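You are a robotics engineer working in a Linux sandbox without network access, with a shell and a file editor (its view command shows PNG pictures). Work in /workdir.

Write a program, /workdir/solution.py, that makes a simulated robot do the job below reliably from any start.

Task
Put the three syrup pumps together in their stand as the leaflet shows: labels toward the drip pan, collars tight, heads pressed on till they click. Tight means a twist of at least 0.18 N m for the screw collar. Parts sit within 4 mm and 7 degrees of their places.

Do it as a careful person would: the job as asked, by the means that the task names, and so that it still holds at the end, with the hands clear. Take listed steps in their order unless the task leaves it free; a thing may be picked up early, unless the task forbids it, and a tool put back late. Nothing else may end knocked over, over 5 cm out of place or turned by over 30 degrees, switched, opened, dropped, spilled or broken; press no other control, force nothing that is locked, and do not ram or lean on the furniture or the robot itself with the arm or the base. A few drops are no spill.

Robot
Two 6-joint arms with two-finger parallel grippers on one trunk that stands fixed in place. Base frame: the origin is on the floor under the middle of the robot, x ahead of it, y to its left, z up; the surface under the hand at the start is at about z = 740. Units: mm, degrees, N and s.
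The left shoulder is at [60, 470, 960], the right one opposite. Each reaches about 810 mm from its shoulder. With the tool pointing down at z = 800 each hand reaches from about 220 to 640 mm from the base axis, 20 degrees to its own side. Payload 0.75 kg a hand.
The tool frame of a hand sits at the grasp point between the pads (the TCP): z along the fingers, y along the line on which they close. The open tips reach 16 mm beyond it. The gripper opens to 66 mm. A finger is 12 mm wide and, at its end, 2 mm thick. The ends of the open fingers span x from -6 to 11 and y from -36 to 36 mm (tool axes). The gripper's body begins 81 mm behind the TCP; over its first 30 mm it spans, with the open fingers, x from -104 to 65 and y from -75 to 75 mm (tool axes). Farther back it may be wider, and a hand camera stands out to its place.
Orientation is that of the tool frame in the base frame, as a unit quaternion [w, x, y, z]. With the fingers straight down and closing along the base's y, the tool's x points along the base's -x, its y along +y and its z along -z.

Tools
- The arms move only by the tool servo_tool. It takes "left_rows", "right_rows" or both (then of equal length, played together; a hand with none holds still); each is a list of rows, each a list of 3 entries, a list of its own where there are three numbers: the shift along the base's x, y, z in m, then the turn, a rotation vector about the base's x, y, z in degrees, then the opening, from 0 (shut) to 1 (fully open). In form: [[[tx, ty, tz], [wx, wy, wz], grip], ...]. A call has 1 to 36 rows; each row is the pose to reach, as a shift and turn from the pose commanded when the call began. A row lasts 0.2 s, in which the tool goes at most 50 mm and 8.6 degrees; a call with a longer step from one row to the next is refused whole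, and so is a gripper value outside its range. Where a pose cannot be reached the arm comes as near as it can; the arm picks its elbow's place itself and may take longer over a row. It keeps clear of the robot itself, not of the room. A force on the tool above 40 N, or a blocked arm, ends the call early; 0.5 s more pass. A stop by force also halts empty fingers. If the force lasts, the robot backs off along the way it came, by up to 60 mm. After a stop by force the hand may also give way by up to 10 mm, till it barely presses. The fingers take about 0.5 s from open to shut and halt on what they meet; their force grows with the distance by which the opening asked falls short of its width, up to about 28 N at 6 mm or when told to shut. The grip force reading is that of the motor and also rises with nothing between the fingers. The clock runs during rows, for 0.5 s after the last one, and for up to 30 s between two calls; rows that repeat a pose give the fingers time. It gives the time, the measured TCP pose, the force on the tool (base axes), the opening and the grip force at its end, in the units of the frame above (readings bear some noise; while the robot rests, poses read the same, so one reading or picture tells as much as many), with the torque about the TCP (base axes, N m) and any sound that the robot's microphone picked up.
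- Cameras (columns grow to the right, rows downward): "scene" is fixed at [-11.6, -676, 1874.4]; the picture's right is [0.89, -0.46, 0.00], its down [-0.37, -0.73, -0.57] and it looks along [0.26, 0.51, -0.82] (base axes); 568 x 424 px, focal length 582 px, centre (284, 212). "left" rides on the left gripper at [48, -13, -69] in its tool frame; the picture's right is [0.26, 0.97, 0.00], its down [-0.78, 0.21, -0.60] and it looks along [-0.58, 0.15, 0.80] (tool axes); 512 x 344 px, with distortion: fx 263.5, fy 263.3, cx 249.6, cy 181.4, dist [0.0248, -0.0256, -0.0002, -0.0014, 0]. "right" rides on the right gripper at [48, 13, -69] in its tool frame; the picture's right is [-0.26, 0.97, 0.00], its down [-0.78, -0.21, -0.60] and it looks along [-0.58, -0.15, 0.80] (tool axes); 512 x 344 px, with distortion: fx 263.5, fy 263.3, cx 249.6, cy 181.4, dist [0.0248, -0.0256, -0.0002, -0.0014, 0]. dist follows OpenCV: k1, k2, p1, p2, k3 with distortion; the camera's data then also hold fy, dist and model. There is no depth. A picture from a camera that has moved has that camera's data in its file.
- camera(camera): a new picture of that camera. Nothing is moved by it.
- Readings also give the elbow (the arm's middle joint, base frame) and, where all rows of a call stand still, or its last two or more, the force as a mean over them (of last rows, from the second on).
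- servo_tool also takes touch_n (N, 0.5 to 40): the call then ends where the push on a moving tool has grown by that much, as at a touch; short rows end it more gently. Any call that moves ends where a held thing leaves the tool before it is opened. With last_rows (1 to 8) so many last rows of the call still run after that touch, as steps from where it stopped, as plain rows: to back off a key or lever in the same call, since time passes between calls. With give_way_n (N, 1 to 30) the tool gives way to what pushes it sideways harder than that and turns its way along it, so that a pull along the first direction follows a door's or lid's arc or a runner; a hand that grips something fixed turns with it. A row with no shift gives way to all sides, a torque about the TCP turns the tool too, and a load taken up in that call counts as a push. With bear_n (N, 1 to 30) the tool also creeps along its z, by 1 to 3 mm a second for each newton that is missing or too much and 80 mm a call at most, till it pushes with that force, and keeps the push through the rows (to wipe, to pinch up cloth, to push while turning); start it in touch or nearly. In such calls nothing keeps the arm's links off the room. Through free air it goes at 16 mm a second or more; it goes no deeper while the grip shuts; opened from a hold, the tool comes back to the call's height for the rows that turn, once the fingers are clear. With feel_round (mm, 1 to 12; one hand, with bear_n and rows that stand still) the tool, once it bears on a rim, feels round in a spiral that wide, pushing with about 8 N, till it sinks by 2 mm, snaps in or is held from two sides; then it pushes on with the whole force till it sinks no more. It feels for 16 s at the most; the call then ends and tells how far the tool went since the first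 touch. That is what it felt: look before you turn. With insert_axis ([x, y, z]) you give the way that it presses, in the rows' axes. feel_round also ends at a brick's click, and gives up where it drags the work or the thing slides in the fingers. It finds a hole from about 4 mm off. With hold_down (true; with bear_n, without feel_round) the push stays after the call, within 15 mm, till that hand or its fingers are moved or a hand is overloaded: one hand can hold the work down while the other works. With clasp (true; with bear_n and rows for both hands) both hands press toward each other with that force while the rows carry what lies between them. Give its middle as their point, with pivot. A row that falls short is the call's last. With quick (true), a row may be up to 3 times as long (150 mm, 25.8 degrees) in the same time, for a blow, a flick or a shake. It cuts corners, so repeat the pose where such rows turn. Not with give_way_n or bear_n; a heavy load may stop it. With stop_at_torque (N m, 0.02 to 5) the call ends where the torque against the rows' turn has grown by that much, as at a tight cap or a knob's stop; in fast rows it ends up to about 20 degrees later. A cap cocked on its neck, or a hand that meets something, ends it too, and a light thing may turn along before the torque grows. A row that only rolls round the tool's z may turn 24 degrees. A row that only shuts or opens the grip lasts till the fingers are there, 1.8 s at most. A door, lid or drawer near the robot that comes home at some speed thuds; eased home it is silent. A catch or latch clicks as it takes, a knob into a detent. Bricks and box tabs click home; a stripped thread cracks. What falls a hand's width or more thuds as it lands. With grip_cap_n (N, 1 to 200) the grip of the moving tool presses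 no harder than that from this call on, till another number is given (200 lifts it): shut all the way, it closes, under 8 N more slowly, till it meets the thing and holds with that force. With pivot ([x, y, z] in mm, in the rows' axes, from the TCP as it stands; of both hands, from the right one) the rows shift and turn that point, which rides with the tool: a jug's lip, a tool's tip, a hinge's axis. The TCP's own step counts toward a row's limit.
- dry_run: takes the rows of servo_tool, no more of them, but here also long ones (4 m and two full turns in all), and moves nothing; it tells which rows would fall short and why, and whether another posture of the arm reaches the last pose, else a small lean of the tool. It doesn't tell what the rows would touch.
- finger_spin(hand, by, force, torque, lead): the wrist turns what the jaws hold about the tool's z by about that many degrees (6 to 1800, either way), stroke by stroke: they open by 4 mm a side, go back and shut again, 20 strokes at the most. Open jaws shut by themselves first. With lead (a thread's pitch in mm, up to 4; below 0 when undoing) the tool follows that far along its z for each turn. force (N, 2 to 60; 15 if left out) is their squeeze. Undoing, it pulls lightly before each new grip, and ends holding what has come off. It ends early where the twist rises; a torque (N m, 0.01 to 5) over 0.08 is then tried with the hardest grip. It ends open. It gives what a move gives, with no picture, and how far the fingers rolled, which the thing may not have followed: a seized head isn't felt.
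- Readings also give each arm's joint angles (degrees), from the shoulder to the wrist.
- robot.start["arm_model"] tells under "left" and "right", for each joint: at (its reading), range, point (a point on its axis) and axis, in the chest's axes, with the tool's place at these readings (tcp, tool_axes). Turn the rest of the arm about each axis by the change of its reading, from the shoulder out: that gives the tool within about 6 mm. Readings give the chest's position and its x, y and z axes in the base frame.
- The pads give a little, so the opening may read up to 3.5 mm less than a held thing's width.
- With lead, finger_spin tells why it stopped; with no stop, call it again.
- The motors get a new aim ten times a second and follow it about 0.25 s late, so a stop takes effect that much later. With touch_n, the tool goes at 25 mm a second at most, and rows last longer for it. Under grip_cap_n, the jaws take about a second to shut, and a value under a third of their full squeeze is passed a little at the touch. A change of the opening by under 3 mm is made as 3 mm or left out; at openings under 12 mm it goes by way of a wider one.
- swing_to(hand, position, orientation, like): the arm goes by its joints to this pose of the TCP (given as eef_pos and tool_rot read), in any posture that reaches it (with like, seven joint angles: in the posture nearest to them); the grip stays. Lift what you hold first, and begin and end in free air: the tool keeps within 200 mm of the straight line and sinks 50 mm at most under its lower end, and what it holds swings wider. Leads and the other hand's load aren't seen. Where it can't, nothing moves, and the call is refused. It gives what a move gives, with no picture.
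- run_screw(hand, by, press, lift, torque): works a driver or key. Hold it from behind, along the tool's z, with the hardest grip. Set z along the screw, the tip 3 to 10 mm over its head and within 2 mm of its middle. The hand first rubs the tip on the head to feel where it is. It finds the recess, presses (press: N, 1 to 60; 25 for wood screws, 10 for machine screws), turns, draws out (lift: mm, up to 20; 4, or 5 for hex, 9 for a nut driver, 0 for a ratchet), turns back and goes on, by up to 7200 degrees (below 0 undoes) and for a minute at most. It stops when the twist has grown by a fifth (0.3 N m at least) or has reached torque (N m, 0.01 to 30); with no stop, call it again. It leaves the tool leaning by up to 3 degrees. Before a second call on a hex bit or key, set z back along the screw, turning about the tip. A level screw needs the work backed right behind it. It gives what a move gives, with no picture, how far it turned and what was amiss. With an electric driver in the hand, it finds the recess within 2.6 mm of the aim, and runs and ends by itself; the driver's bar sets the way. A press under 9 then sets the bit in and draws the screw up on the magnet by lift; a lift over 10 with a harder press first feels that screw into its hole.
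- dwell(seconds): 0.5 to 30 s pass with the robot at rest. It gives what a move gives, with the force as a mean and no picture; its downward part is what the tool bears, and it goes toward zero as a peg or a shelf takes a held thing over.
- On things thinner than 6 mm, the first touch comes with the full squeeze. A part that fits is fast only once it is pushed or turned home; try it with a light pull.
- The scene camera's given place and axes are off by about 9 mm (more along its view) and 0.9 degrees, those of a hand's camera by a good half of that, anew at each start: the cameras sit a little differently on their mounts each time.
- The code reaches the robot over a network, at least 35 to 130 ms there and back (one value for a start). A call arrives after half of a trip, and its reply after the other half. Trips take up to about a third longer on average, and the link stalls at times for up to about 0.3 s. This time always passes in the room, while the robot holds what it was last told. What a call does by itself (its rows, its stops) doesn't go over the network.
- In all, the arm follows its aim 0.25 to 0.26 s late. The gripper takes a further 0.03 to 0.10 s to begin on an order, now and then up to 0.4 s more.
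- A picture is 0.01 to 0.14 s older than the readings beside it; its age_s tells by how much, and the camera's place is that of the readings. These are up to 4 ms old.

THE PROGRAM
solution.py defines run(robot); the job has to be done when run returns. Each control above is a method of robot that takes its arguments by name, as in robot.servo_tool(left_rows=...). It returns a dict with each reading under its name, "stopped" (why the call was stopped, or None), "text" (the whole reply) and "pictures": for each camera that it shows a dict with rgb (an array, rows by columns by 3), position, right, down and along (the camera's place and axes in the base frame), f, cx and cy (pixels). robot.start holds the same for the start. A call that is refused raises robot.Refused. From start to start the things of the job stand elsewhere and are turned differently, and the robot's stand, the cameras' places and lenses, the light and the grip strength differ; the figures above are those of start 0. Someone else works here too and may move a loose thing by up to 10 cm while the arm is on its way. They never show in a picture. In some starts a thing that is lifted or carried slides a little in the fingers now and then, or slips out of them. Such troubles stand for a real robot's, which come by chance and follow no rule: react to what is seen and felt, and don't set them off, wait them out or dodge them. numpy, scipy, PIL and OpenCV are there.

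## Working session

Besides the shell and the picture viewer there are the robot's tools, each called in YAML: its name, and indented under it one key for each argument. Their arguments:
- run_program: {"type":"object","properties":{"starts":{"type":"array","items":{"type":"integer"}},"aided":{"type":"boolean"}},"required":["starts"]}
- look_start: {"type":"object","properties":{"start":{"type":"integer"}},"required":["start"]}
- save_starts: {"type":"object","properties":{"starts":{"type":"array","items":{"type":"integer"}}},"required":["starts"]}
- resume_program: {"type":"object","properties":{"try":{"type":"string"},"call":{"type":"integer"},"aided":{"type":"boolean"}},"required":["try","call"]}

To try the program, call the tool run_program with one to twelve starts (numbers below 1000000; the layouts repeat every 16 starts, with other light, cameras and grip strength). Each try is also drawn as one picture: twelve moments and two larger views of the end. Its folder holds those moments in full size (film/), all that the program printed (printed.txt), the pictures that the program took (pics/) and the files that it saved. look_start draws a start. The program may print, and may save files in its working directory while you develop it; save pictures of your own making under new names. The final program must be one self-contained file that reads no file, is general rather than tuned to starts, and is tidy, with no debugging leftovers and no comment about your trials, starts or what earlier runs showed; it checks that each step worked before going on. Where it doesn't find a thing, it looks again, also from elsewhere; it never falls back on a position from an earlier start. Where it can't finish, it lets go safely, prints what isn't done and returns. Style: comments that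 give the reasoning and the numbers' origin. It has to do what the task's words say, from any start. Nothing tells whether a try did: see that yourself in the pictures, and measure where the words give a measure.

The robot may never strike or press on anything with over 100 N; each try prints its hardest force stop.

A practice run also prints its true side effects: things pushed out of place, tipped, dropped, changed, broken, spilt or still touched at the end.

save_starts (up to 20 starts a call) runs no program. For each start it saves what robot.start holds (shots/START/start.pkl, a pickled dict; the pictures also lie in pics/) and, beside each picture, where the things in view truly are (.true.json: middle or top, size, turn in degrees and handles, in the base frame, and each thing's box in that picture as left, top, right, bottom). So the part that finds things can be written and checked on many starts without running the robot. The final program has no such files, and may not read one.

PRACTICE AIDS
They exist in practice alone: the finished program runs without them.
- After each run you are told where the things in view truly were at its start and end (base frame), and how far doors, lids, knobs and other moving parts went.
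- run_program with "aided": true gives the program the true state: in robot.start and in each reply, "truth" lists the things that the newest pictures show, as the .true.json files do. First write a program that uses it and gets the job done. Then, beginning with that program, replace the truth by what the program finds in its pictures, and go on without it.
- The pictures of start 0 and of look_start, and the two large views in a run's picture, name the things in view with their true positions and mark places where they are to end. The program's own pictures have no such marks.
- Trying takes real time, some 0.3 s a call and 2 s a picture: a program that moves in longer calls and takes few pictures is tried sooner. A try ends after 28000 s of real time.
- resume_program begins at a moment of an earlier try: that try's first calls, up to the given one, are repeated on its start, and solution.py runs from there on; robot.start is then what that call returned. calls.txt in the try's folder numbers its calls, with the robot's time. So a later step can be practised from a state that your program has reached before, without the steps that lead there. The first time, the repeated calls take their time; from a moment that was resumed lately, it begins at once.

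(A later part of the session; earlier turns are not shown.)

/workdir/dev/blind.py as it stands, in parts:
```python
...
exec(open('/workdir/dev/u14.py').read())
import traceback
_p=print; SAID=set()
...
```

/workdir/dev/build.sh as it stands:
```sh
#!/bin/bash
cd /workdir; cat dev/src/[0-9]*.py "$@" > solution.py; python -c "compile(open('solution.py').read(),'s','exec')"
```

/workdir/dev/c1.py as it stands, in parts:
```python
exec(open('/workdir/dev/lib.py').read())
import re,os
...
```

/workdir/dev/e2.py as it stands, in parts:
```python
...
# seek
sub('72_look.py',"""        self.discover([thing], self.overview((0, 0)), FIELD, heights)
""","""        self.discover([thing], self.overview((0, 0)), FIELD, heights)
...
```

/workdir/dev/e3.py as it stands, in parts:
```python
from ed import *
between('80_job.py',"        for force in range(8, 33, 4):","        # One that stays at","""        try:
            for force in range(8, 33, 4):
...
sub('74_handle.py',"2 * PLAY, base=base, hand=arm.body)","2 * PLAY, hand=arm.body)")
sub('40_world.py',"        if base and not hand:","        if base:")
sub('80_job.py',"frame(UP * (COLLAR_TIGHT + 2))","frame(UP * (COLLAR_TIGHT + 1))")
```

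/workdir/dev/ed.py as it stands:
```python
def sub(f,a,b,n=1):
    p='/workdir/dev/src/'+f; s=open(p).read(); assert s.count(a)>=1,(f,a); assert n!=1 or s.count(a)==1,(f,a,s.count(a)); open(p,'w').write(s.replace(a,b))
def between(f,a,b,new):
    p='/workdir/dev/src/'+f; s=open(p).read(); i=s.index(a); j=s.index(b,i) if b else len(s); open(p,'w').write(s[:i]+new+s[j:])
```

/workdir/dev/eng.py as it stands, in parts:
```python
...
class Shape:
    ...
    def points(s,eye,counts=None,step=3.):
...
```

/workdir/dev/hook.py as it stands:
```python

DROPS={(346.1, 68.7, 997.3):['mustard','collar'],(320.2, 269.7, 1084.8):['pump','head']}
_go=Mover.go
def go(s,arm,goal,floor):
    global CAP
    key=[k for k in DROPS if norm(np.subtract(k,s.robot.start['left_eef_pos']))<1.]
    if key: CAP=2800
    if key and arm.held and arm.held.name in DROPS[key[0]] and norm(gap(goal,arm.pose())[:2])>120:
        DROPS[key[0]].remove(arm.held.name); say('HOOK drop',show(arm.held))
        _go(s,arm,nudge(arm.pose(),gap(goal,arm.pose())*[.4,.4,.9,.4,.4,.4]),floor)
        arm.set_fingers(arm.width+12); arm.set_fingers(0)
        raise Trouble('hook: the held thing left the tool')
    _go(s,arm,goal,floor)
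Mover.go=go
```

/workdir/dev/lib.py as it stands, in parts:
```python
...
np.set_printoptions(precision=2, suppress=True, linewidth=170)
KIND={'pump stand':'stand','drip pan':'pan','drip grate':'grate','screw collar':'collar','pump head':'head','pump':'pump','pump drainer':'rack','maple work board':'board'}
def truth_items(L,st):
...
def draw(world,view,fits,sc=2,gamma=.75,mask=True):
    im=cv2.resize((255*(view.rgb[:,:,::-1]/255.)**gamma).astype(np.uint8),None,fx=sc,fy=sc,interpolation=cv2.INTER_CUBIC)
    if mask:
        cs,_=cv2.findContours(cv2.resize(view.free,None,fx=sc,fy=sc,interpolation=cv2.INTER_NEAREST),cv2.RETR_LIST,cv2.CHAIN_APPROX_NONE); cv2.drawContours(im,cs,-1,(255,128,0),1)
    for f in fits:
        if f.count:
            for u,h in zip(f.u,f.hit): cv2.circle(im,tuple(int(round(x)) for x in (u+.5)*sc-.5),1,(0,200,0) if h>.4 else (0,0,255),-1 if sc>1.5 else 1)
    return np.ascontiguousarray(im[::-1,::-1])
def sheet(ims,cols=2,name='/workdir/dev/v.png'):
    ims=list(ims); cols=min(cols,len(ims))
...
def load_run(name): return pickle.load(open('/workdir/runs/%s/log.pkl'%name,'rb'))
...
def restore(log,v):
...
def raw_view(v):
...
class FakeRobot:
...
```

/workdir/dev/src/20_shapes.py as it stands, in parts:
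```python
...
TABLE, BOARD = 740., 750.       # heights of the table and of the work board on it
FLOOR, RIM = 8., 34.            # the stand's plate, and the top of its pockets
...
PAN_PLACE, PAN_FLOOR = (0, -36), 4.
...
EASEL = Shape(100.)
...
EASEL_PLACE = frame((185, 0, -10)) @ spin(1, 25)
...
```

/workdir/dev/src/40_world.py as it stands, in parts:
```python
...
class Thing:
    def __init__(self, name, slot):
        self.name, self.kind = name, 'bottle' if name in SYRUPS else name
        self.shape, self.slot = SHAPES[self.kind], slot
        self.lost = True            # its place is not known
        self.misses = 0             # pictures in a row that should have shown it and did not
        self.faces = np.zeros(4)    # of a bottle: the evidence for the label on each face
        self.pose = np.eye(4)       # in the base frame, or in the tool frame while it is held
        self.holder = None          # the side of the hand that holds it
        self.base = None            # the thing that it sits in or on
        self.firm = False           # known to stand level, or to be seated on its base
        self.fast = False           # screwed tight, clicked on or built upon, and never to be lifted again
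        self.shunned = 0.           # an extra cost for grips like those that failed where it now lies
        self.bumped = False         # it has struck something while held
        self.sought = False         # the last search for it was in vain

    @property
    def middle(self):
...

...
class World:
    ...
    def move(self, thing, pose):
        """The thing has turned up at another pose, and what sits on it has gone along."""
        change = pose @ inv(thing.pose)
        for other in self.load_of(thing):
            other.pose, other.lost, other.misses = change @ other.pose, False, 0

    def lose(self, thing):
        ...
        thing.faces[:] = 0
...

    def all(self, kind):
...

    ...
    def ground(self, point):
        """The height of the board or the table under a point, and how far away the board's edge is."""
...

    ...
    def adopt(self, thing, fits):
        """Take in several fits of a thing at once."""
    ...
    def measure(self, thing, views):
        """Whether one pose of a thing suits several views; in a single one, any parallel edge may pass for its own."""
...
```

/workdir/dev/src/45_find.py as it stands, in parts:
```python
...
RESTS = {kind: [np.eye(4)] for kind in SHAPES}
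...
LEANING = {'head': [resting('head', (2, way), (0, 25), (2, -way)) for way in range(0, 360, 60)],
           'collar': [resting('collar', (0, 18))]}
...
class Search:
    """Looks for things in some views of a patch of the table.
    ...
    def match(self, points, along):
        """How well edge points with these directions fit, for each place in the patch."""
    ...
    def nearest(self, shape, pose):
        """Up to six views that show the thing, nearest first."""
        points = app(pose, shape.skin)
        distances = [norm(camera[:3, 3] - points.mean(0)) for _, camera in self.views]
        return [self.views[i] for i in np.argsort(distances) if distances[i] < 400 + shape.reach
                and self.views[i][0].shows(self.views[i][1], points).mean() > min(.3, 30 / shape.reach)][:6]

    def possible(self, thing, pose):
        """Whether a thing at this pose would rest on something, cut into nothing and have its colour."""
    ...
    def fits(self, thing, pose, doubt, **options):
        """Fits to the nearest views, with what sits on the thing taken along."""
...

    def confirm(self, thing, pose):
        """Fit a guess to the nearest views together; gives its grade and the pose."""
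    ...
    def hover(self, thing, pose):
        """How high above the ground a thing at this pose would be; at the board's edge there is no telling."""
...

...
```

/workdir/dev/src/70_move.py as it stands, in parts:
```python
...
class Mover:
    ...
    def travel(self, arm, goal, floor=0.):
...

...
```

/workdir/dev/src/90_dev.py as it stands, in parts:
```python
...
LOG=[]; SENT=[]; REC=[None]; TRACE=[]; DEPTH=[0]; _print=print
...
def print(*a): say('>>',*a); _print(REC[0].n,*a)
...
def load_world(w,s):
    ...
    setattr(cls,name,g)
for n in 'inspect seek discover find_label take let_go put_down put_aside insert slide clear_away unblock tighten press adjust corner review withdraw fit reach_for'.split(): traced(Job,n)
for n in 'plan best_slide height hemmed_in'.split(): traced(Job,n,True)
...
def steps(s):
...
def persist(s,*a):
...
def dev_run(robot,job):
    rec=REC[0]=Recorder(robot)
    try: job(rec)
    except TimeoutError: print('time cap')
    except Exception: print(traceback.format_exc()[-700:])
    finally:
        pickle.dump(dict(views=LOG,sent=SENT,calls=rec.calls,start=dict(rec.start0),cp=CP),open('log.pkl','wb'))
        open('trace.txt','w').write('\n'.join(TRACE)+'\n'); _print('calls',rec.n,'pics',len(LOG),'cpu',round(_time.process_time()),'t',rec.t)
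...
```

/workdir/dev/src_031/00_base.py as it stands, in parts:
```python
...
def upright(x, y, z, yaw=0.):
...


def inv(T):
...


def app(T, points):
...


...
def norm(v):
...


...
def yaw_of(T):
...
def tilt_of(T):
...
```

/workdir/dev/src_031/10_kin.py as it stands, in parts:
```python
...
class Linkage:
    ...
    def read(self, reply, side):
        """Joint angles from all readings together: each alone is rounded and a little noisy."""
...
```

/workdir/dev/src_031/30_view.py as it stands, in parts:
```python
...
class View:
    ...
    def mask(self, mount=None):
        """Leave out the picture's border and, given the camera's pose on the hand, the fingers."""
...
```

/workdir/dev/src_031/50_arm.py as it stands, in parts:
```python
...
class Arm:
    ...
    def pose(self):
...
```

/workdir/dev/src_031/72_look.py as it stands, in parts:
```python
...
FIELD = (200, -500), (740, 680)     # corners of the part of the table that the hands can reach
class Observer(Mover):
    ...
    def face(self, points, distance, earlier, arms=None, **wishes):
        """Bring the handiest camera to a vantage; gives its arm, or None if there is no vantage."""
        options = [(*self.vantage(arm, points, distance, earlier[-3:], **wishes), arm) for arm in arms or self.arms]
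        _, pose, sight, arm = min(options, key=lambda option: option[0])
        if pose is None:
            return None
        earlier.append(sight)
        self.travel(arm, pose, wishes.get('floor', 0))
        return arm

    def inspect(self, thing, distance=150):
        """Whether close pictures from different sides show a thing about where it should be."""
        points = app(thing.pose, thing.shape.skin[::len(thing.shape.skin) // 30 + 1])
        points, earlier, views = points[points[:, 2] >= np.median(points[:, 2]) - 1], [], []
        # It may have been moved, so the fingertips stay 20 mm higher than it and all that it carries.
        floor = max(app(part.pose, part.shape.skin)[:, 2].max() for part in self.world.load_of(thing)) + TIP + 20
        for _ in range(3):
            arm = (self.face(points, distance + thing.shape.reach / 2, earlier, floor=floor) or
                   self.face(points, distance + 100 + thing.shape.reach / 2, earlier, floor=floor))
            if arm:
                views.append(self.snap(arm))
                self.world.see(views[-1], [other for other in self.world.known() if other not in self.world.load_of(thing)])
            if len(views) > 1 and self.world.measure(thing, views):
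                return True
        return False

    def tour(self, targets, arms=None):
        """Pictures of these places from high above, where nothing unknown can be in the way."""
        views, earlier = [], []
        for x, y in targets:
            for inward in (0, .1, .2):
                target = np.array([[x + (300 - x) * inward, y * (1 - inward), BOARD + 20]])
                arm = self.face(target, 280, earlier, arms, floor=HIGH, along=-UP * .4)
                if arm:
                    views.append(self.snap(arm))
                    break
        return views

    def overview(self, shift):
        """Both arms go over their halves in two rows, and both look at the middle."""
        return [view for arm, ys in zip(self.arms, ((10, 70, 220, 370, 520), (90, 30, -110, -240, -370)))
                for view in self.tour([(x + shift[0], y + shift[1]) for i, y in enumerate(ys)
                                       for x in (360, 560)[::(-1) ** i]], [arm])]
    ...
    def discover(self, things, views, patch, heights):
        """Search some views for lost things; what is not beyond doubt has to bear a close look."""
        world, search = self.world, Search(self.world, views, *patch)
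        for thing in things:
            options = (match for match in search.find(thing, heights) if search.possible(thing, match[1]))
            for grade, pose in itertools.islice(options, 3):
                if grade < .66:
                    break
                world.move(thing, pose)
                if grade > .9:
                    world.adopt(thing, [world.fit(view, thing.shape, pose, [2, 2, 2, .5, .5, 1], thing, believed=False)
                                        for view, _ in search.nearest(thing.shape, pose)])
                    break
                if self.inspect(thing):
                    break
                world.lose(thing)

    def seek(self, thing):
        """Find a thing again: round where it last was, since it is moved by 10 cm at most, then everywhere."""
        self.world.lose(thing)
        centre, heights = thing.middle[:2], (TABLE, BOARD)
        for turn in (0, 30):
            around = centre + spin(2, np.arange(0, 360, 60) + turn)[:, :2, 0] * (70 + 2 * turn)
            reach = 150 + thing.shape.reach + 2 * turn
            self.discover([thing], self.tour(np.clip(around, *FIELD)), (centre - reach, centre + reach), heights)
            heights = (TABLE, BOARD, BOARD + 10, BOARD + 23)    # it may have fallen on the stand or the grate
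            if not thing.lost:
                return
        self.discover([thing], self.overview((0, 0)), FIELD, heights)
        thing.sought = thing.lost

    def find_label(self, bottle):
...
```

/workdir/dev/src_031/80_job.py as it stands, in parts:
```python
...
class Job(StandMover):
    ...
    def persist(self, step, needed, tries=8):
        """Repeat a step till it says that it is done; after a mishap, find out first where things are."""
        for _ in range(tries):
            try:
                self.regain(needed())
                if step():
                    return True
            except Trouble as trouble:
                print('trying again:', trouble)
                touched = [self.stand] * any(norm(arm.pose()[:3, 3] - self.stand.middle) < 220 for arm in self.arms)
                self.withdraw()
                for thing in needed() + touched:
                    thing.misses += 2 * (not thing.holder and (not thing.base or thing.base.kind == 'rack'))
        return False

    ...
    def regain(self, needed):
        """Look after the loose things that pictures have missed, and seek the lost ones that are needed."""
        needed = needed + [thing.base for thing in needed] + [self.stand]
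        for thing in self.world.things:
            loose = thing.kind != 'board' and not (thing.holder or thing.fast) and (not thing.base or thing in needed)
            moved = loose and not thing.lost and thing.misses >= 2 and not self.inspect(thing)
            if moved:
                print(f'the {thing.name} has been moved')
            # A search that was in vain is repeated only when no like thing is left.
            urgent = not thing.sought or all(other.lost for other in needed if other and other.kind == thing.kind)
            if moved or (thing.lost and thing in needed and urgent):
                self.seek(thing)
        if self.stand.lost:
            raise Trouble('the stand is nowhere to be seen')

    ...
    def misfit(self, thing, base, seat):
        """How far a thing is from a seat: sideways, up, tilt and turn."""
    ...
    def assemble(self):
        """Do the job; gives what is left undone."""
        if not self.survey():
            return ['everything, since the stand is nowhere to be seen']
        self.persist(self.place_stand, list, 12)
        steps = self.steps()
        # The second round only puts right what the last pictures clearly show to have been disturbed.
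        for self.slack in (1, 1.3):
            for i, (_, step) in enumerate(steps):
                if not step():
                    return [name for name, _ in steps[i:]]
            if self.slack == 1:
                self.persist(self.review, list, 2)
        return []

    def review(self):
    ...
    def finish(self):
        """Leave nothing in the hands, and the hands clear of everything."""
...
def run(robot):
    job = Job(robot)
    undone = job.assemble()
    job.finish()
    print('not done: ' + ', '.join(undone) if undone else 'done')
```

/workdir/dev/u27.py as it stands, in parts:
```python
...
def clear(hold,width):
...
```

```bash
cd /workdir/dev; python - <<'EOF'
exec(open('ed.py').read())
between('45_find.py',"    def find(self, thing, heights):",None,'''    def matches(self, thing, rests, heights, astride=False):
        found = []
        for rest in rests:
            guesses = (pose for pose in self.guesses(thing.kind, rest, heights)
                       if not (astride and self.world.ground(pose[:3, 3])[1] > 20)
                       and self.hover(thing, pose) > -5 and self.possible(thing, pose))
            found += [self.confirm(thing, pose) for pose in itertools.islice(guesses, 3 if astride else 8)]
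        return found

    def find(self, thing, heights):
        """The likeliest poses of a thing, each with its grade, best first."""
        found = self.matches(thing, RESTS[thing.kind], heights)
        if not any(grade > .9 for grade, _ in found):
            found += self.matches(thing, LEANING.get(thing.kind, []), [TABLE], astride=True)
        return sorted(found, key=lambda match: -match[0])
''')
EOF
grep -n "find head" ../runs/032_start51/trace.txt ../runs/030_start35/trace.txt ../runs/030_start32/trace.txt ../runs/032_start48/trace.txt  ../runs/032_start62/trace.txt | cut -c1-220
cat > f1.py <<'EOF'
# f1.py RUN : search for the last head in the survey's views
exec(open('/workdir/dev/lib.py').read())
for r in sys.argv[1:]:
    log=load_run(r); V=log['views']; w,_=restore(log,V[20]); views=[raw_view(v) for v in V[:20]]
    for v in views: v.mask(w.bodies[v.side].mount)
    odd=[t for t in truth_all if 0] if 0 else None
    T=[t for v in V[:20] for t in v['truth'] if t['name']=='pump head' and t['tilt']>3][:1]
    if not T: print(r,'none'); continue
    T=T[0]; heads=w.all('head'); print(r,T['centre'],T['yaw'],T['tilt'],[(h.lost,h.middle.round()) for h in heads])
    h=next((h for h in heads if h.lost),None) or min(heads,key=lambda h:norm(h.middle-T['centre'])); h.lost=True
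    t0=time.process_time(); S=Search(w,views,*FIELD); f=S.find(h,(TABLE,BOARD))
    print('  %.0fs'%(time.process_time()-t0),*['%.2f<%d %d %d y%d t%d>'%(g,*app(p,h.shape.middle),yaw_of(p),tilt_of(p)) for g,p in f[:6]])
EOF
python f1.py 032_start51 030_start35 030_start32 032_start48 032_start62
```

```text
../runs/032_start51/trace.txt:15:  57  find head 0.95<516 -87 746 y-70 t2> 0.94<421 -117 746 y-22 t0> 0.79<518 -87 765 y98 t169> 0.65<421 -114 767 y-159 t160> 0.62<514 -76 756 y-90 t85>
../runs/032_start51/trace.txt:17:  57  find head 0.94<421 -118 746 y-22 t0> 0.69<421 -114 767 y-155 t161> 0.62<304 -399 740 y-139 t11> 0.62<306 -402 760 y8 t176> 0.61<656 151 772 y6 t124>
../runs/032_start51/trace.txt:24:  62  find head 0.66<655 154 772 y9 t121> 0.63<303 -398 739 y-151 t12> 0.61<303 -400 738 y-150 t12> 0.58<305 -401 758 y65 t177> 0.57<378 257 769 y-22 t102>
../runs/032_start51/trace.txt:27: 113  find head 0.69<302 -406 757 y20 t156> 0.66<302 -397 741 y-143 t13> 0.63<303 -396 743 y-145 t14> 0.61<418 362 754 y-4 t84> 0.56<700 -184 751 y-156 t25>
../runs/030_start35/trace.txt:10:  51  find head 0.95<516 -87 745 y-71 t1> 0.95<421 -117 747 y-22 t0> 0.70<518 -87 763 y125 t162> 0.69<306 -402 759 y2 t168> 0.67<304 -400 738 y-141 t13>
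../runs/030_start35/trace.txt:12:  51  find head 0.95<421 -117 747 y-22 t0> 0.70<306 -405 757 y1 t163> 0.64<689 -117 746 y164 t23> 0.60<421 -114 769 y-171 t158> 0.54<412 -110 759 y-36 t81>
../runs/030_start35/trace.txt:14:  51  find head 0.72<694 -118 747 y164 t40> 0.68<306 -404 759 y-12 t158> 0.63<305 -398 741 y-139 t10> 0.55<713 -121 762 y-12 t158> 0.55<305 -402 738 y-132 t1>
../runs/030_start32/trace.txt:15:  57  find head 0.96<508 -38 749 y49 t1> 0.94<298 -335 742 y3 t19> 0.94<299 -334 743 y3 t19> 0.91<380 -27 748 y-83 t1> 0.78<381 -26 770 y94 t170>
../runs/030_start32/trace.txt:17:  57  find head 0.94<299 -335 743 y3 t19> 0.94<298 -335 742 y3 t19> 0.90<380 -27 749 y-83 t1> 0.80<381 -26 770 y94 t170> 0.77<299 -341 762 y179 t168>
../runs/030_start32/trace.txt:19:  57  find head 0.91<380 -27 748 y-83 t0> 0.78<381 -26 771 y113 t168> 0.67<670 -75 768 y-25 t138> 0.58<676 -122 755 y-177 t15> 0.55<381 -15 761 y-98 t86>
../runs/032_start48/trace.txt:20:  61  find head 0.97<509 -37 749 y49 t0> 0.94<298 -334 745 y2 t20> 0.90<381 -26 750 y-83 t1> 0.87<381 -25 772 y135 t176> 0.73<510 -36 767 y-146 t171>
../runs/032_start48/trace.txt:22:  61  find head 0.94<299 -334 745 y2 t20> 0.91<380 -26 749 y-83 t0> 0.88<381 -25 770 y-105 t176> 0.69<299 -340 766 y-17 t156> 0.60<298 -335 745 y-123 t11>
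../runs/032_start48/trace.txt:24:  61  find head 0.89<381 -26 750 y-83 t1> 0.84<382 -25 768 y149 t174> 0.77<508 -36 754 y-5 t173> 0.56<382 -14 761 y-95 t95> 0.54<384 -36 757 y-62 t95>
../runs/032_start62/trace.txt:15:  57  find head 0.97<400 -231 749 y-91 t0> 0.94<378 -115 748 y90 t1> 0.90<308 -322 751 y-171 t86> 0.90<308 -322 751 y-171 t86> 0.74<288 -323 750 y23 t81>
../runs/032_start62/trace.txt:17:  57  find head 0.94<378 -115 748 y90 t1> 0.90<308 -322 751 y-171 t86> 0.90<308 -323 751 y-171 t86> 0.73<288 -323 749 y26 t81> 0.71<288 -321 749 y-166 t76>
../runs/032_start62/trace.txt:19:  57  find head 0.90<308 -323 751 y-171 t86> 0.90<308 -323 751 y-171 t86> 0.71<288 -322 749 y-166 t76> 0.68<299 -324 738 y-166 t17> 0.66<289 -324 749 y20 t80>
../runs/032_start62/trace.txt:511: 590     find head 0.93<373 -306 749 y-111 t0> 0.74<374 -307 768 y80 t169> 0.57<371 -317 758 y-88 t92> 0.54<378 -296 759 y-122 t90> 0.46<362 -305 762 y6 t92>
032_start51 [304.0, -383.0, 764.0] -172.0 26 [(True, array([  0., -20.,  11.])), (True, array([  0., -20.,  11.])), (True, array([  0., -20.,  11.]))]
  31s 0.95<498 -94 757 y-70 t1> 0.94<413 -136 758 y-22 t0> 0.72<575 345 750 y76 t72> 0.69<632 343 745 y29 t169> 0.68<497 -95 760 y98 t168> 0.66<573 320 751 y-16 t172>
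030_start35 [304.0, -383.0, 764.0] -172.0 26 [(False, array([497., -93., 761.])), (False, array([ 414., -135.,  761.])), (False, array([695., -96., 753.]))]
  19s 0.95<413 -135 758 y-22 t0> 0.67<298 -383 756 y-13 t158> 0.64<293 -386 755 y-139 t10> 0.59<413 -135 764 y-178 t159> 0.56<714 -139 750 y-144 t169> 0.54<410 -132 763 y-36 t80>
030_start32 [298.0, -360.0, 752.0] 2.0 20 [(True, array([  0., -20.,  11.])), (True, array([  0., -20.,  11.])), (True, array([  0., -20.,  11.]))]
  25s 0.96<523 -51 758 y49 t0> 0.94<299 -359 746 y2 t19> 0.90<360 -30 759 y-83 t1> 0.81<572 403 737 y-86 t105> 0.79<360 -30 764 y123 t167> 0.78<299 -359 747 y178 t169>
032_start48 [298.0, -360.0, 752.0] 2.0 20 [(True, array([  0., -20.,  11.])), (True, array([  0., -20.,  11.])), (True, array([  0., -20.,  11.]))]
  27s 0.97<524 -50 758 y49 t0> 0.94<300 -356 748 y2 t20> 0.89<361 -28 759 y-83 t1> 0.87<361 -27 759 y-132 t176> 0.85<497 -22 754 y-112 t176> 0.82<570 392 741 y-4 t76>
032_start62 [295.0, -303.0, 749.0] -90.0 90 [(True, array([  0., -20.,  11.])), (True, array([  0., -20.,  11.])), (True, array([  0., -20.,  11.]))]
  21s 0.97<381 -230 759 y-91 t0> 0.95<398 -114 759 y90 t1> 0.90<297 -302 748 y-171 t86> 0.90<297 -302 748 y-171 t86> 0.82<398 -117 755 y-54 t172> 0.78<297 -303 756 y-162 t84>
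```

```bash
cd /workdir/dev; cat > f1.py <<'EOF'
# f1.py RUN view : search for the odd head in the survey's views
exec(open('/workdir/dev/lib.py').read())
for r in sys.argv[1:]:
    log=load_run(r); V=log['views']; w,_=restore(log,V[26]); views=[raw_view(v) for v in V[:20]]
    for v in views: v.mask(w.bodies[v.side].mount)
    T=[t for v in V[:20] for t in v['truth'] if t['name']=='pump head' and t['tilt']>3][0]
    heads=w.all('head'); print(r,T,[(h.lost,h.middle.round()) for h in heads])
    h=next((h for h in heads if h.lost or h.middle[0]>660),None) or min(heads,key=lambda h:norm(h.middle-T['centre'])); h.lost=True
    t0=time.process_time(); S=Search(w,views,*FIELD); f=S.find(h,(TABLE,BOARD))
    print('  %.0fs'%(time.process_time()-t0),*['%.2f<%d %d %d y%d t%d>'%(g,*app(p,h.shape.middle),yaw_of(p),tilt_of(p)) for g,p in f[:8]])
    p=next(p for g,p in f if norm(p[:2,3]-T['centre'][:2])<40); ims=[]
    for fit in S.fits(h,p,np.ones(6)*.1):
        c=np.round(fit.u.mean(0)).astype(int); im=draw(w,fit.view,[],4,mask=False)[::-1,::-1]; im=cv2.copyMakeBorder(im,200,200,200,200,0)
        ims.append(im[c[1]*4:c[1]*4+400,c[0]*4:c[0]*4+400][::-1,::-1])
    sheet(ims,3)
EOF
python f1.py 032_start51
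```

```text
032_start51 {'name': 'pump head', 'centre': [304.0, -383.0, 764.0], 'size': [25.0, 65.0, 22.0], 'yaw': -172.0, 'tilt': 26, 'foot_top_z': [739.0, 789.0]} [(False, array([497., -92., 761.])), (False, array([ 414., -135.,  761.])), (True, array([  0., -20.,  11.]))]
  31s 0.75<296 -385 753 y-157 t16> 0.74<311 -420 743 y18 t18> 0.72<295 -386 752 y-151 t14> 0.71<322 -393 752 y120 t22> 0.69<311 -418 742 y15 t26> 0.65<292 -418 743 y-36 t16> 0.59<295 -384 748 y64 t177> 0.59<290 -387 753 y-135 t7>
```

View /workdir/dev/v.png

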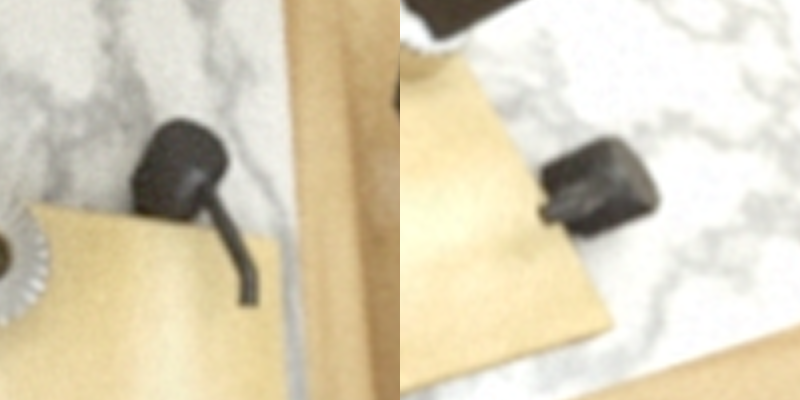

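```bash
cd /workdir/dev; sed -n 22,48p ../runs/032_start51/trace.txt | cut -c1-200; cat > f2.py <<'EOF'
exec(open('/workdir/dev/lib.py').read())
log=load_run('032_start51'); V=log['views']
print([(i,v['n']) for i,v in enumerate(V)][38:])
for a,b in ((42,45),(45,48),(42,48)):
    w,_=restore(log,V[b]); views=[raw_view(v) for v in V[a:b]]
    for v in views: v.mask(w.bodies[v.side].mount)
    h=w.all('head')[2]; h.lost=True; c=np.array([300,-390.])
    t0=time.process_time(); S=Search(w,views,c-80,c+80); f=S.find(h,(TABLE,BOARD))
    print('  %.0fs'%(time.process_time()-t0),*['%.2f<%d %d %d y%d t%d>'%(g,*app(p,h.shape.middle),yaw_of(p),tilt_of(p)) for g,p in f[:8]])
EOF
python f2.py
```

```text
  62   measure collar15 [0.91 0.  ] True [-1.1  0.4  3.4  0.8  1.2  4.8] firm
  62   -> True
  62  find head 0.66<655 154 772 y9 t121> 0.63<303 -398 739 y-151 t12> 0.61<303 -400 738 y-150 t12> 0.58<305 -401 758 y65 t177> 0.57<378 257 769 y-22 t102>
 113 discover [] [40] [[200 -500] [740 680]] [740.00 750.00]
 113 discover [head16] [40] [[200 -500] [740 680]] [740.00 750.00]
 113  find head 0.69<302 -406 757 y20 t156> 0.66<302 -397 741 y-143 t13> 0.63<303 -396 743 y-145 t14> 0.61<418 362 754 y-4 t84> 0.56<700 -184 751 y-156 t25>
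 113  inspect head16
 115     see 44 r coll9:1.06 coll12:0.85
 117     see 45 r coll9:1.10
 117   measure head16 [0.54 0.5  0.55 0.38 0.47 0.  ] False [0. 0. 0. 0. 0. 0.] 
 119     see 46 r coll9:0.98
 119   measure head16 [0.57 0.59 0.6  0.35 0.55 0.  ] False [0. 0. 0. 0. 0. 0.] 
 119   -> False
 141   !! [] stopped in row 18 (left hand): the arm was blocked (hand on something outside); the commanded pose is now the measured one
 141 >> 2516, in go
    _go(s,arm,goal,floor)
    ~~~^^^^^^^^^^^^^^^^^^
  File "solution.py", line 1473, in go
    arm.follow(np.array([np.interp(ticks, clock, joint) for joint in way.T]).T)
    ~~~~~~~~~~^^^^^^^^^^^^^^^^^^^^^^^^^^^^^^^^^^^^^^^^^^^^^^^^^^^^^^^^^^^^^^^^^
  File "solution.py", line 1201, in follow
    self.send(aims[1:count + 1], **options)
    ~~~~~~~~~^^^^^^^^^^^^^^^^^^^^^^^^^^^^^^
  File "solution.py", line 2425, in send
    try: _send(s,aims,**k)
         ~~~~~^^^^^^^^^^^^
  File "solution.py", line 1225, in send
[(38, 100), (39, 104), (40, 106), (41, 108), (42, 111), (43, 113), (44, 115), (45, 117), (46, 119), (47, 123), (48, 125), (49, 128), (50, 130), (51, 133), (52, 135), (53, 138), (54, 140)]
  7s 0.90<302 -381 763 y-170 t26> 0.71<304 -379 758 y-30 t162> 0.58<299 -382 764 y-138 t76> 0.58<310 -419 745 y-163 t169> 0.56<294 -387 740 y-84 t111> 0.56<289 -391 749 y-127 t89> 0.56<293 -389 739 y-85 t111> 0.54<310 -421 741 y13 t15>
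  6s 0.92<302 -380 763 y-170 t26> 0.69<325 -395 755 y96 t25> 0.68<324 -393 753 y77 t153> 0.59<289 -385 751 y-121 t82> 0.59<310 -416 749 y-155 t162> 0.57<323 -388 748 y142 t84> 0.56<307 -414 747 y174 t161> 0.55<324 -392 751 y116 t131>
  7s 0.94<302 -380 763 y-170 t26> 0.60<310 -416 747 y164 t160> 0.58<311 -417 750 y-124 t166> 0.54<306 -380 766 y160 t85> 0.53<293 -386 755 y-110 t108> 0.53<292 -386 754 y-118 t101> 0.51<322 -388 756 y118 t112> 0.51<299 -379 759 y-155 t74>
```

```bash
cd /workdir/dev; python - <<'EOF'
exec(open('ed.py').read())
sub('72_look.py',"""            if len(views) > 1 and self.world.measure(thing, views):
                return True
        return False
""","""            if len(views) > 1 and self.world.measure(thing, views):
                return True
        return len(views) > 1 and not thing.base and self.recognise(thing, views)

    def recognise(self, thing, views):
        \"\"\"Search close pictures for a loose thing that lies otherwise than it was thought to.\"\"\"
        centre, reach = thing.middle[:2], thing.shape.reach + 70
        self.world.lose(thing)
        search = Search(self.world, views, centre - reach, centre + reach)
        for grade, pose in search.find(thing, (TABLE, BOARD)):
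            if grade > .85 and search.possible(thing, pose):
                self.accept(thing, pose, search)
                break
        return not thing.lost

    def accept(self, thing, pose, search):
        self.world.move(thing, pose)
        self.world.adopt(thing, [self.world.fit(view, thing.shape, pose, [2, 2, 2, .5, .5, 1], thing, believed=False)
                                 for view, _ in search.nearest(thing.shape, pose)])
""")
sub('72_look.py',"""                if grade < .66:
                    break
                world.move(thing, pose)
                if grade > .9:
                    world.adopt(thing, [world.fit(view, thing.shape, pose, [2, 2, 2, .5, .5, 1], thing, believed=False)
                                        for view, _ in search.nearest(thing.shape, pose)])
                    break
                if self.inspect(thing):
                    break
                world.lose(thing)
""","""                if grade > .9:
                    self.accept(thing, pose, search)
                elif grade > .6:
                    world.move(thing, pose)
                    if not self.inspect(thing):
                        world.lose(thing)
                if not thing.lost:
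                    break
""")
sub('72_look.py',"""        earlier.append(sight)
        self.travel(arm, pose, wishes.get('floor', 0))
        return arm
""","""        earlier.append(sight)
        try:
            self.travel(arm, pose, wishes.get('floor', 0))
        except Trouble as trouble:
            if any(other.held for other in self.arms):
                raise
            print('on the way to a picture:', trouble)
            return None
        return arm
""")
sub('72_look.py',"        thing.sought = thing.lost\n","        thing.searches += thing.lost\n")
sub('40_world.py',"        self.sought = False         # the last search for it was in vain\n","        self.searches = 0           # how often it has been sought in vain\n")
sub('40_world.py',"other.pose, other.lost, other.misses = change @ other.pose, False, 0","other.pose, other.lost, other.misses = change @ other.pose, False, 0")
sub('80_job.py',"""            urgent = not thing.sought or all(other.lost for other in needed if other and other.kind == thing.kind)
""","""            urgent = not thing.searches or all(other.lost for other in needed if other and other.kind == thing.kind)
""")
sub('80_job.py',"""                self.regain(needed())
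                if step():
""","""                self.regain(needed())
                if needed() and all(thing.lost and thing.searches > 1 for thing in needed()):
                    return False
                if step():
""")
sub('45_find.py',"""        points = app(pose, shape.skin)
        column, gaps""","""        points = app(pose, shape.skin)
        depth, aside, _ = app(inv(self.world.things[1].pose @ EASEL_PLACE), points.mean(0))
        if depth > 0 and abs(aside) < EASEL.high[1]:
            return False        # that is a drawing on the leaflet
        column, gaps""")
sub('80_job.py',"""    undone = job.assemble()
    job.finish()
""","""    try:
        undone = job.assemble()
    finally:
        job.finish()
""")
sub('80_job.py',"""        for self.slack in (1, 1.3):
            for i, (_, step) in enumerate(steps):
                if not step():
                    return [name for name, _ in steps[i:]]
            if self.slack == 1:
                self.persist(self.review, list, 2)
        return []
""","""        undone = self.work_through(steps)
        if undone:
            return undone
        # A second round only puts right what the last pictures clearly show to have been disturbed.
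        self.persist(self.review, list, 2)
        self.slack = 1.3
        return self.work_through(steps)

    def work_through(self, steps):
        return [name for name, _ in itertools.dropwhile(lambda step: step[1](), steps)]
""")
sub('80_job.py',"        # The second round only puts right what the last pictures clearly show to have been disturbed.\n","")
sub('90_dev.py',"'inspect seek discover","'inspect recognise seek discover")
sub('90_dev.py',"    try: job(rec)\n","    try: job(rec)\n")
EOF
sed -n '/def assemble/,/def review/p' src/80_job.py; grep -n "sought" src/*.py
```

```text
    def assemble(self):
        """Do the job; gives what is left undone."""
        if not self.survey():
            return ['everything, since the stand is nowhere to be seen']
        self.persist(self.place_stand, list, 12)
        steps = self.steps()
        undone = self.work_through(steps)
        if undone:
            return undone
        # A second round only puts right what the last pictures clearly show to have been disturbed.
        self.persist(self.review, list, 2)
        self.slack = 1.3
        return self.work_through(steps)

    def work_through(self, steps):
        return [name for name, _ in itertools.dropwhile(lambda step: step[1](), steps)]

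    def review(self):
src/40_world.py:25:        self.searches = 0           # how often it has been sought in vain
```

```bash
cd /workdir/dev; cat > smoke.py <<'EOF'
# replays logged pictures through the dev build's inspect
exec(open('/workdir/dev/lib.py').read())
_lw=load_world
exec(open('/workdir/dev/src/90_dev.py').read())
class D: n=0; t=0
REC[0]=D
def replay(run,first,index,pose=None):
    log=load_run(run); V=log['views']; H=Job(FakeRobot(log['start'])); load_world(H.world,V[first]['world']); k=[first]
    def face(*a,**kw): return H.arms[V[k[0]]['side']=='right']
    def snap(arm):
        v=raw_view(V[k[0]]); v.i=len(LOG); LOG.append({}); v.mask(arm.body.mount); k[0]+=1; return v
    H.face=face; H.snap=snap; t=H.world.things[index]
    r=H.inspect(t); _print(run,t.name,r,t.middle.round(),round(yaw_of(t.pose)),round(tilt_of(t.pose)),t.firm,t.lost); _print('\n'.join(TRACE)); TRACE.clear()
    return H,t
replay('032_start51',44,16)
H,t=replay('032_start37',115,3)
_print(H.misfit(t,H.stand,upright(*PAN_PLACE,FLOOR)))
H,t=replay('032_start50',59,3)
_print(H.misfit(t,H.stand,upright(*PAN_PLACE,FLOOR)))
EOF
python smoke.py 2>&1 | cut -c1-200; sed -e "s#^import traceback#import traceback\nexec(open('/workdir/dev/src/90_dev.py').read())\nclass D: n=0; t=0\nREC[0]=D; FakeRobot.n=0; print=_print#" blind.py > blind2.py; (python blind2.py 3 13 2>&1 | cut -c1-900 > /tmp/b1.txt &) ; python blind2.py 2 5 2>&1 | cut -c1-900; sleep 5; cat /tmp/b1.txt
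```

```text
032_start51 head True [ 303. -380.  766.] -170 26 False False
   0 inspect head16
   0    see 0 r coll9:1.06 coll12:0.85
   0    see 1 r coll9:1.10
   0  measure head16 [0.56 0.5  0.57 0.38 0.43 0.  ] False [0. 0. 0. 0. 0. 0.] 
   0    see 2 r coll9:0.97
   0  measure head16 [0.58 0.55 0.62 0.36 0.54 0.  ] False [0. 0. 0. 0. 0. 0.] 
   0  recognise head16 [<__main__.View object at 0x7fbd0856d550> <__main__.View object at 0x7fbd0878e990> <__main__.View object at 0x7fbd0878ead0>]
   0   find head 0.93<306 -392 745 y-170 t26> 0.93<306 -392 745 y-170 t26> 0.68<307 -401 763 y91 t153> 0.59<293 -402 753 y-143 t77> 0.59<306 -401 765 y-98 t158>
   0   -> True
   0  -> True
032_start37 pan True [425.  18. 770.] 89 1 True False
   0 inspect pan3
   0    see 3 l stan0:0.90 hone5:1.02 must6:1.00 mola7:1.17
   0    see 4 l stan0:1.01 must6:1.15
   0  measure pan3 [1. 0.] True [ 0.6 -7.7  2.7 -0.5  0.3 -0.2] firm
   0  -> True
[7.67 2.7  0.57 0.22]
032_start50 pan True [436.  33. 771.] 90 3 False False
   0 inspect pan3
   0    see 5 l stan0:0.82 hone5:1.03 must6:1.03 mola7:1.16
   0    see 6 l stan0:0.99 must6:1.10 mola7:0.53? head13:1.03
   0  measure pan3 [0.75 0.83 0.84 0.  ] True [ 0.7 -5.   2.6 -2.3  1.2  0. ] 
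   0  -> True
[5.03 2.59 2.56 0.04]
trying again: the head seems out of reach
2 t=1017 cpu=34 [] l:stand0 t0 l:honey5 t19 l:musta6 t0 l:molas7 t0 l:pan3 t9 l:grate4 t10 r:pump14 t36 r:pump11 t20 r:pump8 t10 r:colla12 t28 r:colla9 t19 r:colla15 t0 l:head13 t27 r:head16 t10 r:rack2 t19 r:head10 t37 (down) r:head10 t0
5 t=892 cpu=27 [] l:stand0 t20 l:stand0 t0 l:honey5 t20 l:musta6 t0 l:molas7 t0 l:pan3 t10 l:grate4 t9 r:pump14 t28 r:pump11 t20 r:pump8 t10 r:colla9 t27 r:colla12 t9 r:colla15 t0 r:head10 t27 r:head13 t10 r:head16 t0
3 t=828 cpu=27 [] r:stand0 t9 l:molas7 t27 l:musta6 t10 l:honey5 t10 l:pan3 t0 l:grate4 t0 r:pump14 t20 r:pump11 t10 r:pump8 t0 r:colla9 t20 r:colla12 t0 r:colla15 t0 r:head10 t27 r:head13 t10 r:head16 t12
13 t=929 cpu=38 [] l:stand0 t0 l:head13 t36 (down) l:honey5 t9 l:musta6 t0 l:molas7 t0 l:pan3 t0 l:grate4 t0 r:pump14 t27 r:pump11 t35 r:pump8 t44 l:colla9 t20 r:colla12 t28 r:colla15 t44 l:head10 t9 l:head13 t20 r:head16 t0 (down) l:head16 t9
```

```bash
cd /workdir/dev; rm -rf src_033; cp -r src src_033; ./build.sh dev/hook.py; wc -l ../solution.py
```

```text
2567 ../solution.py
```

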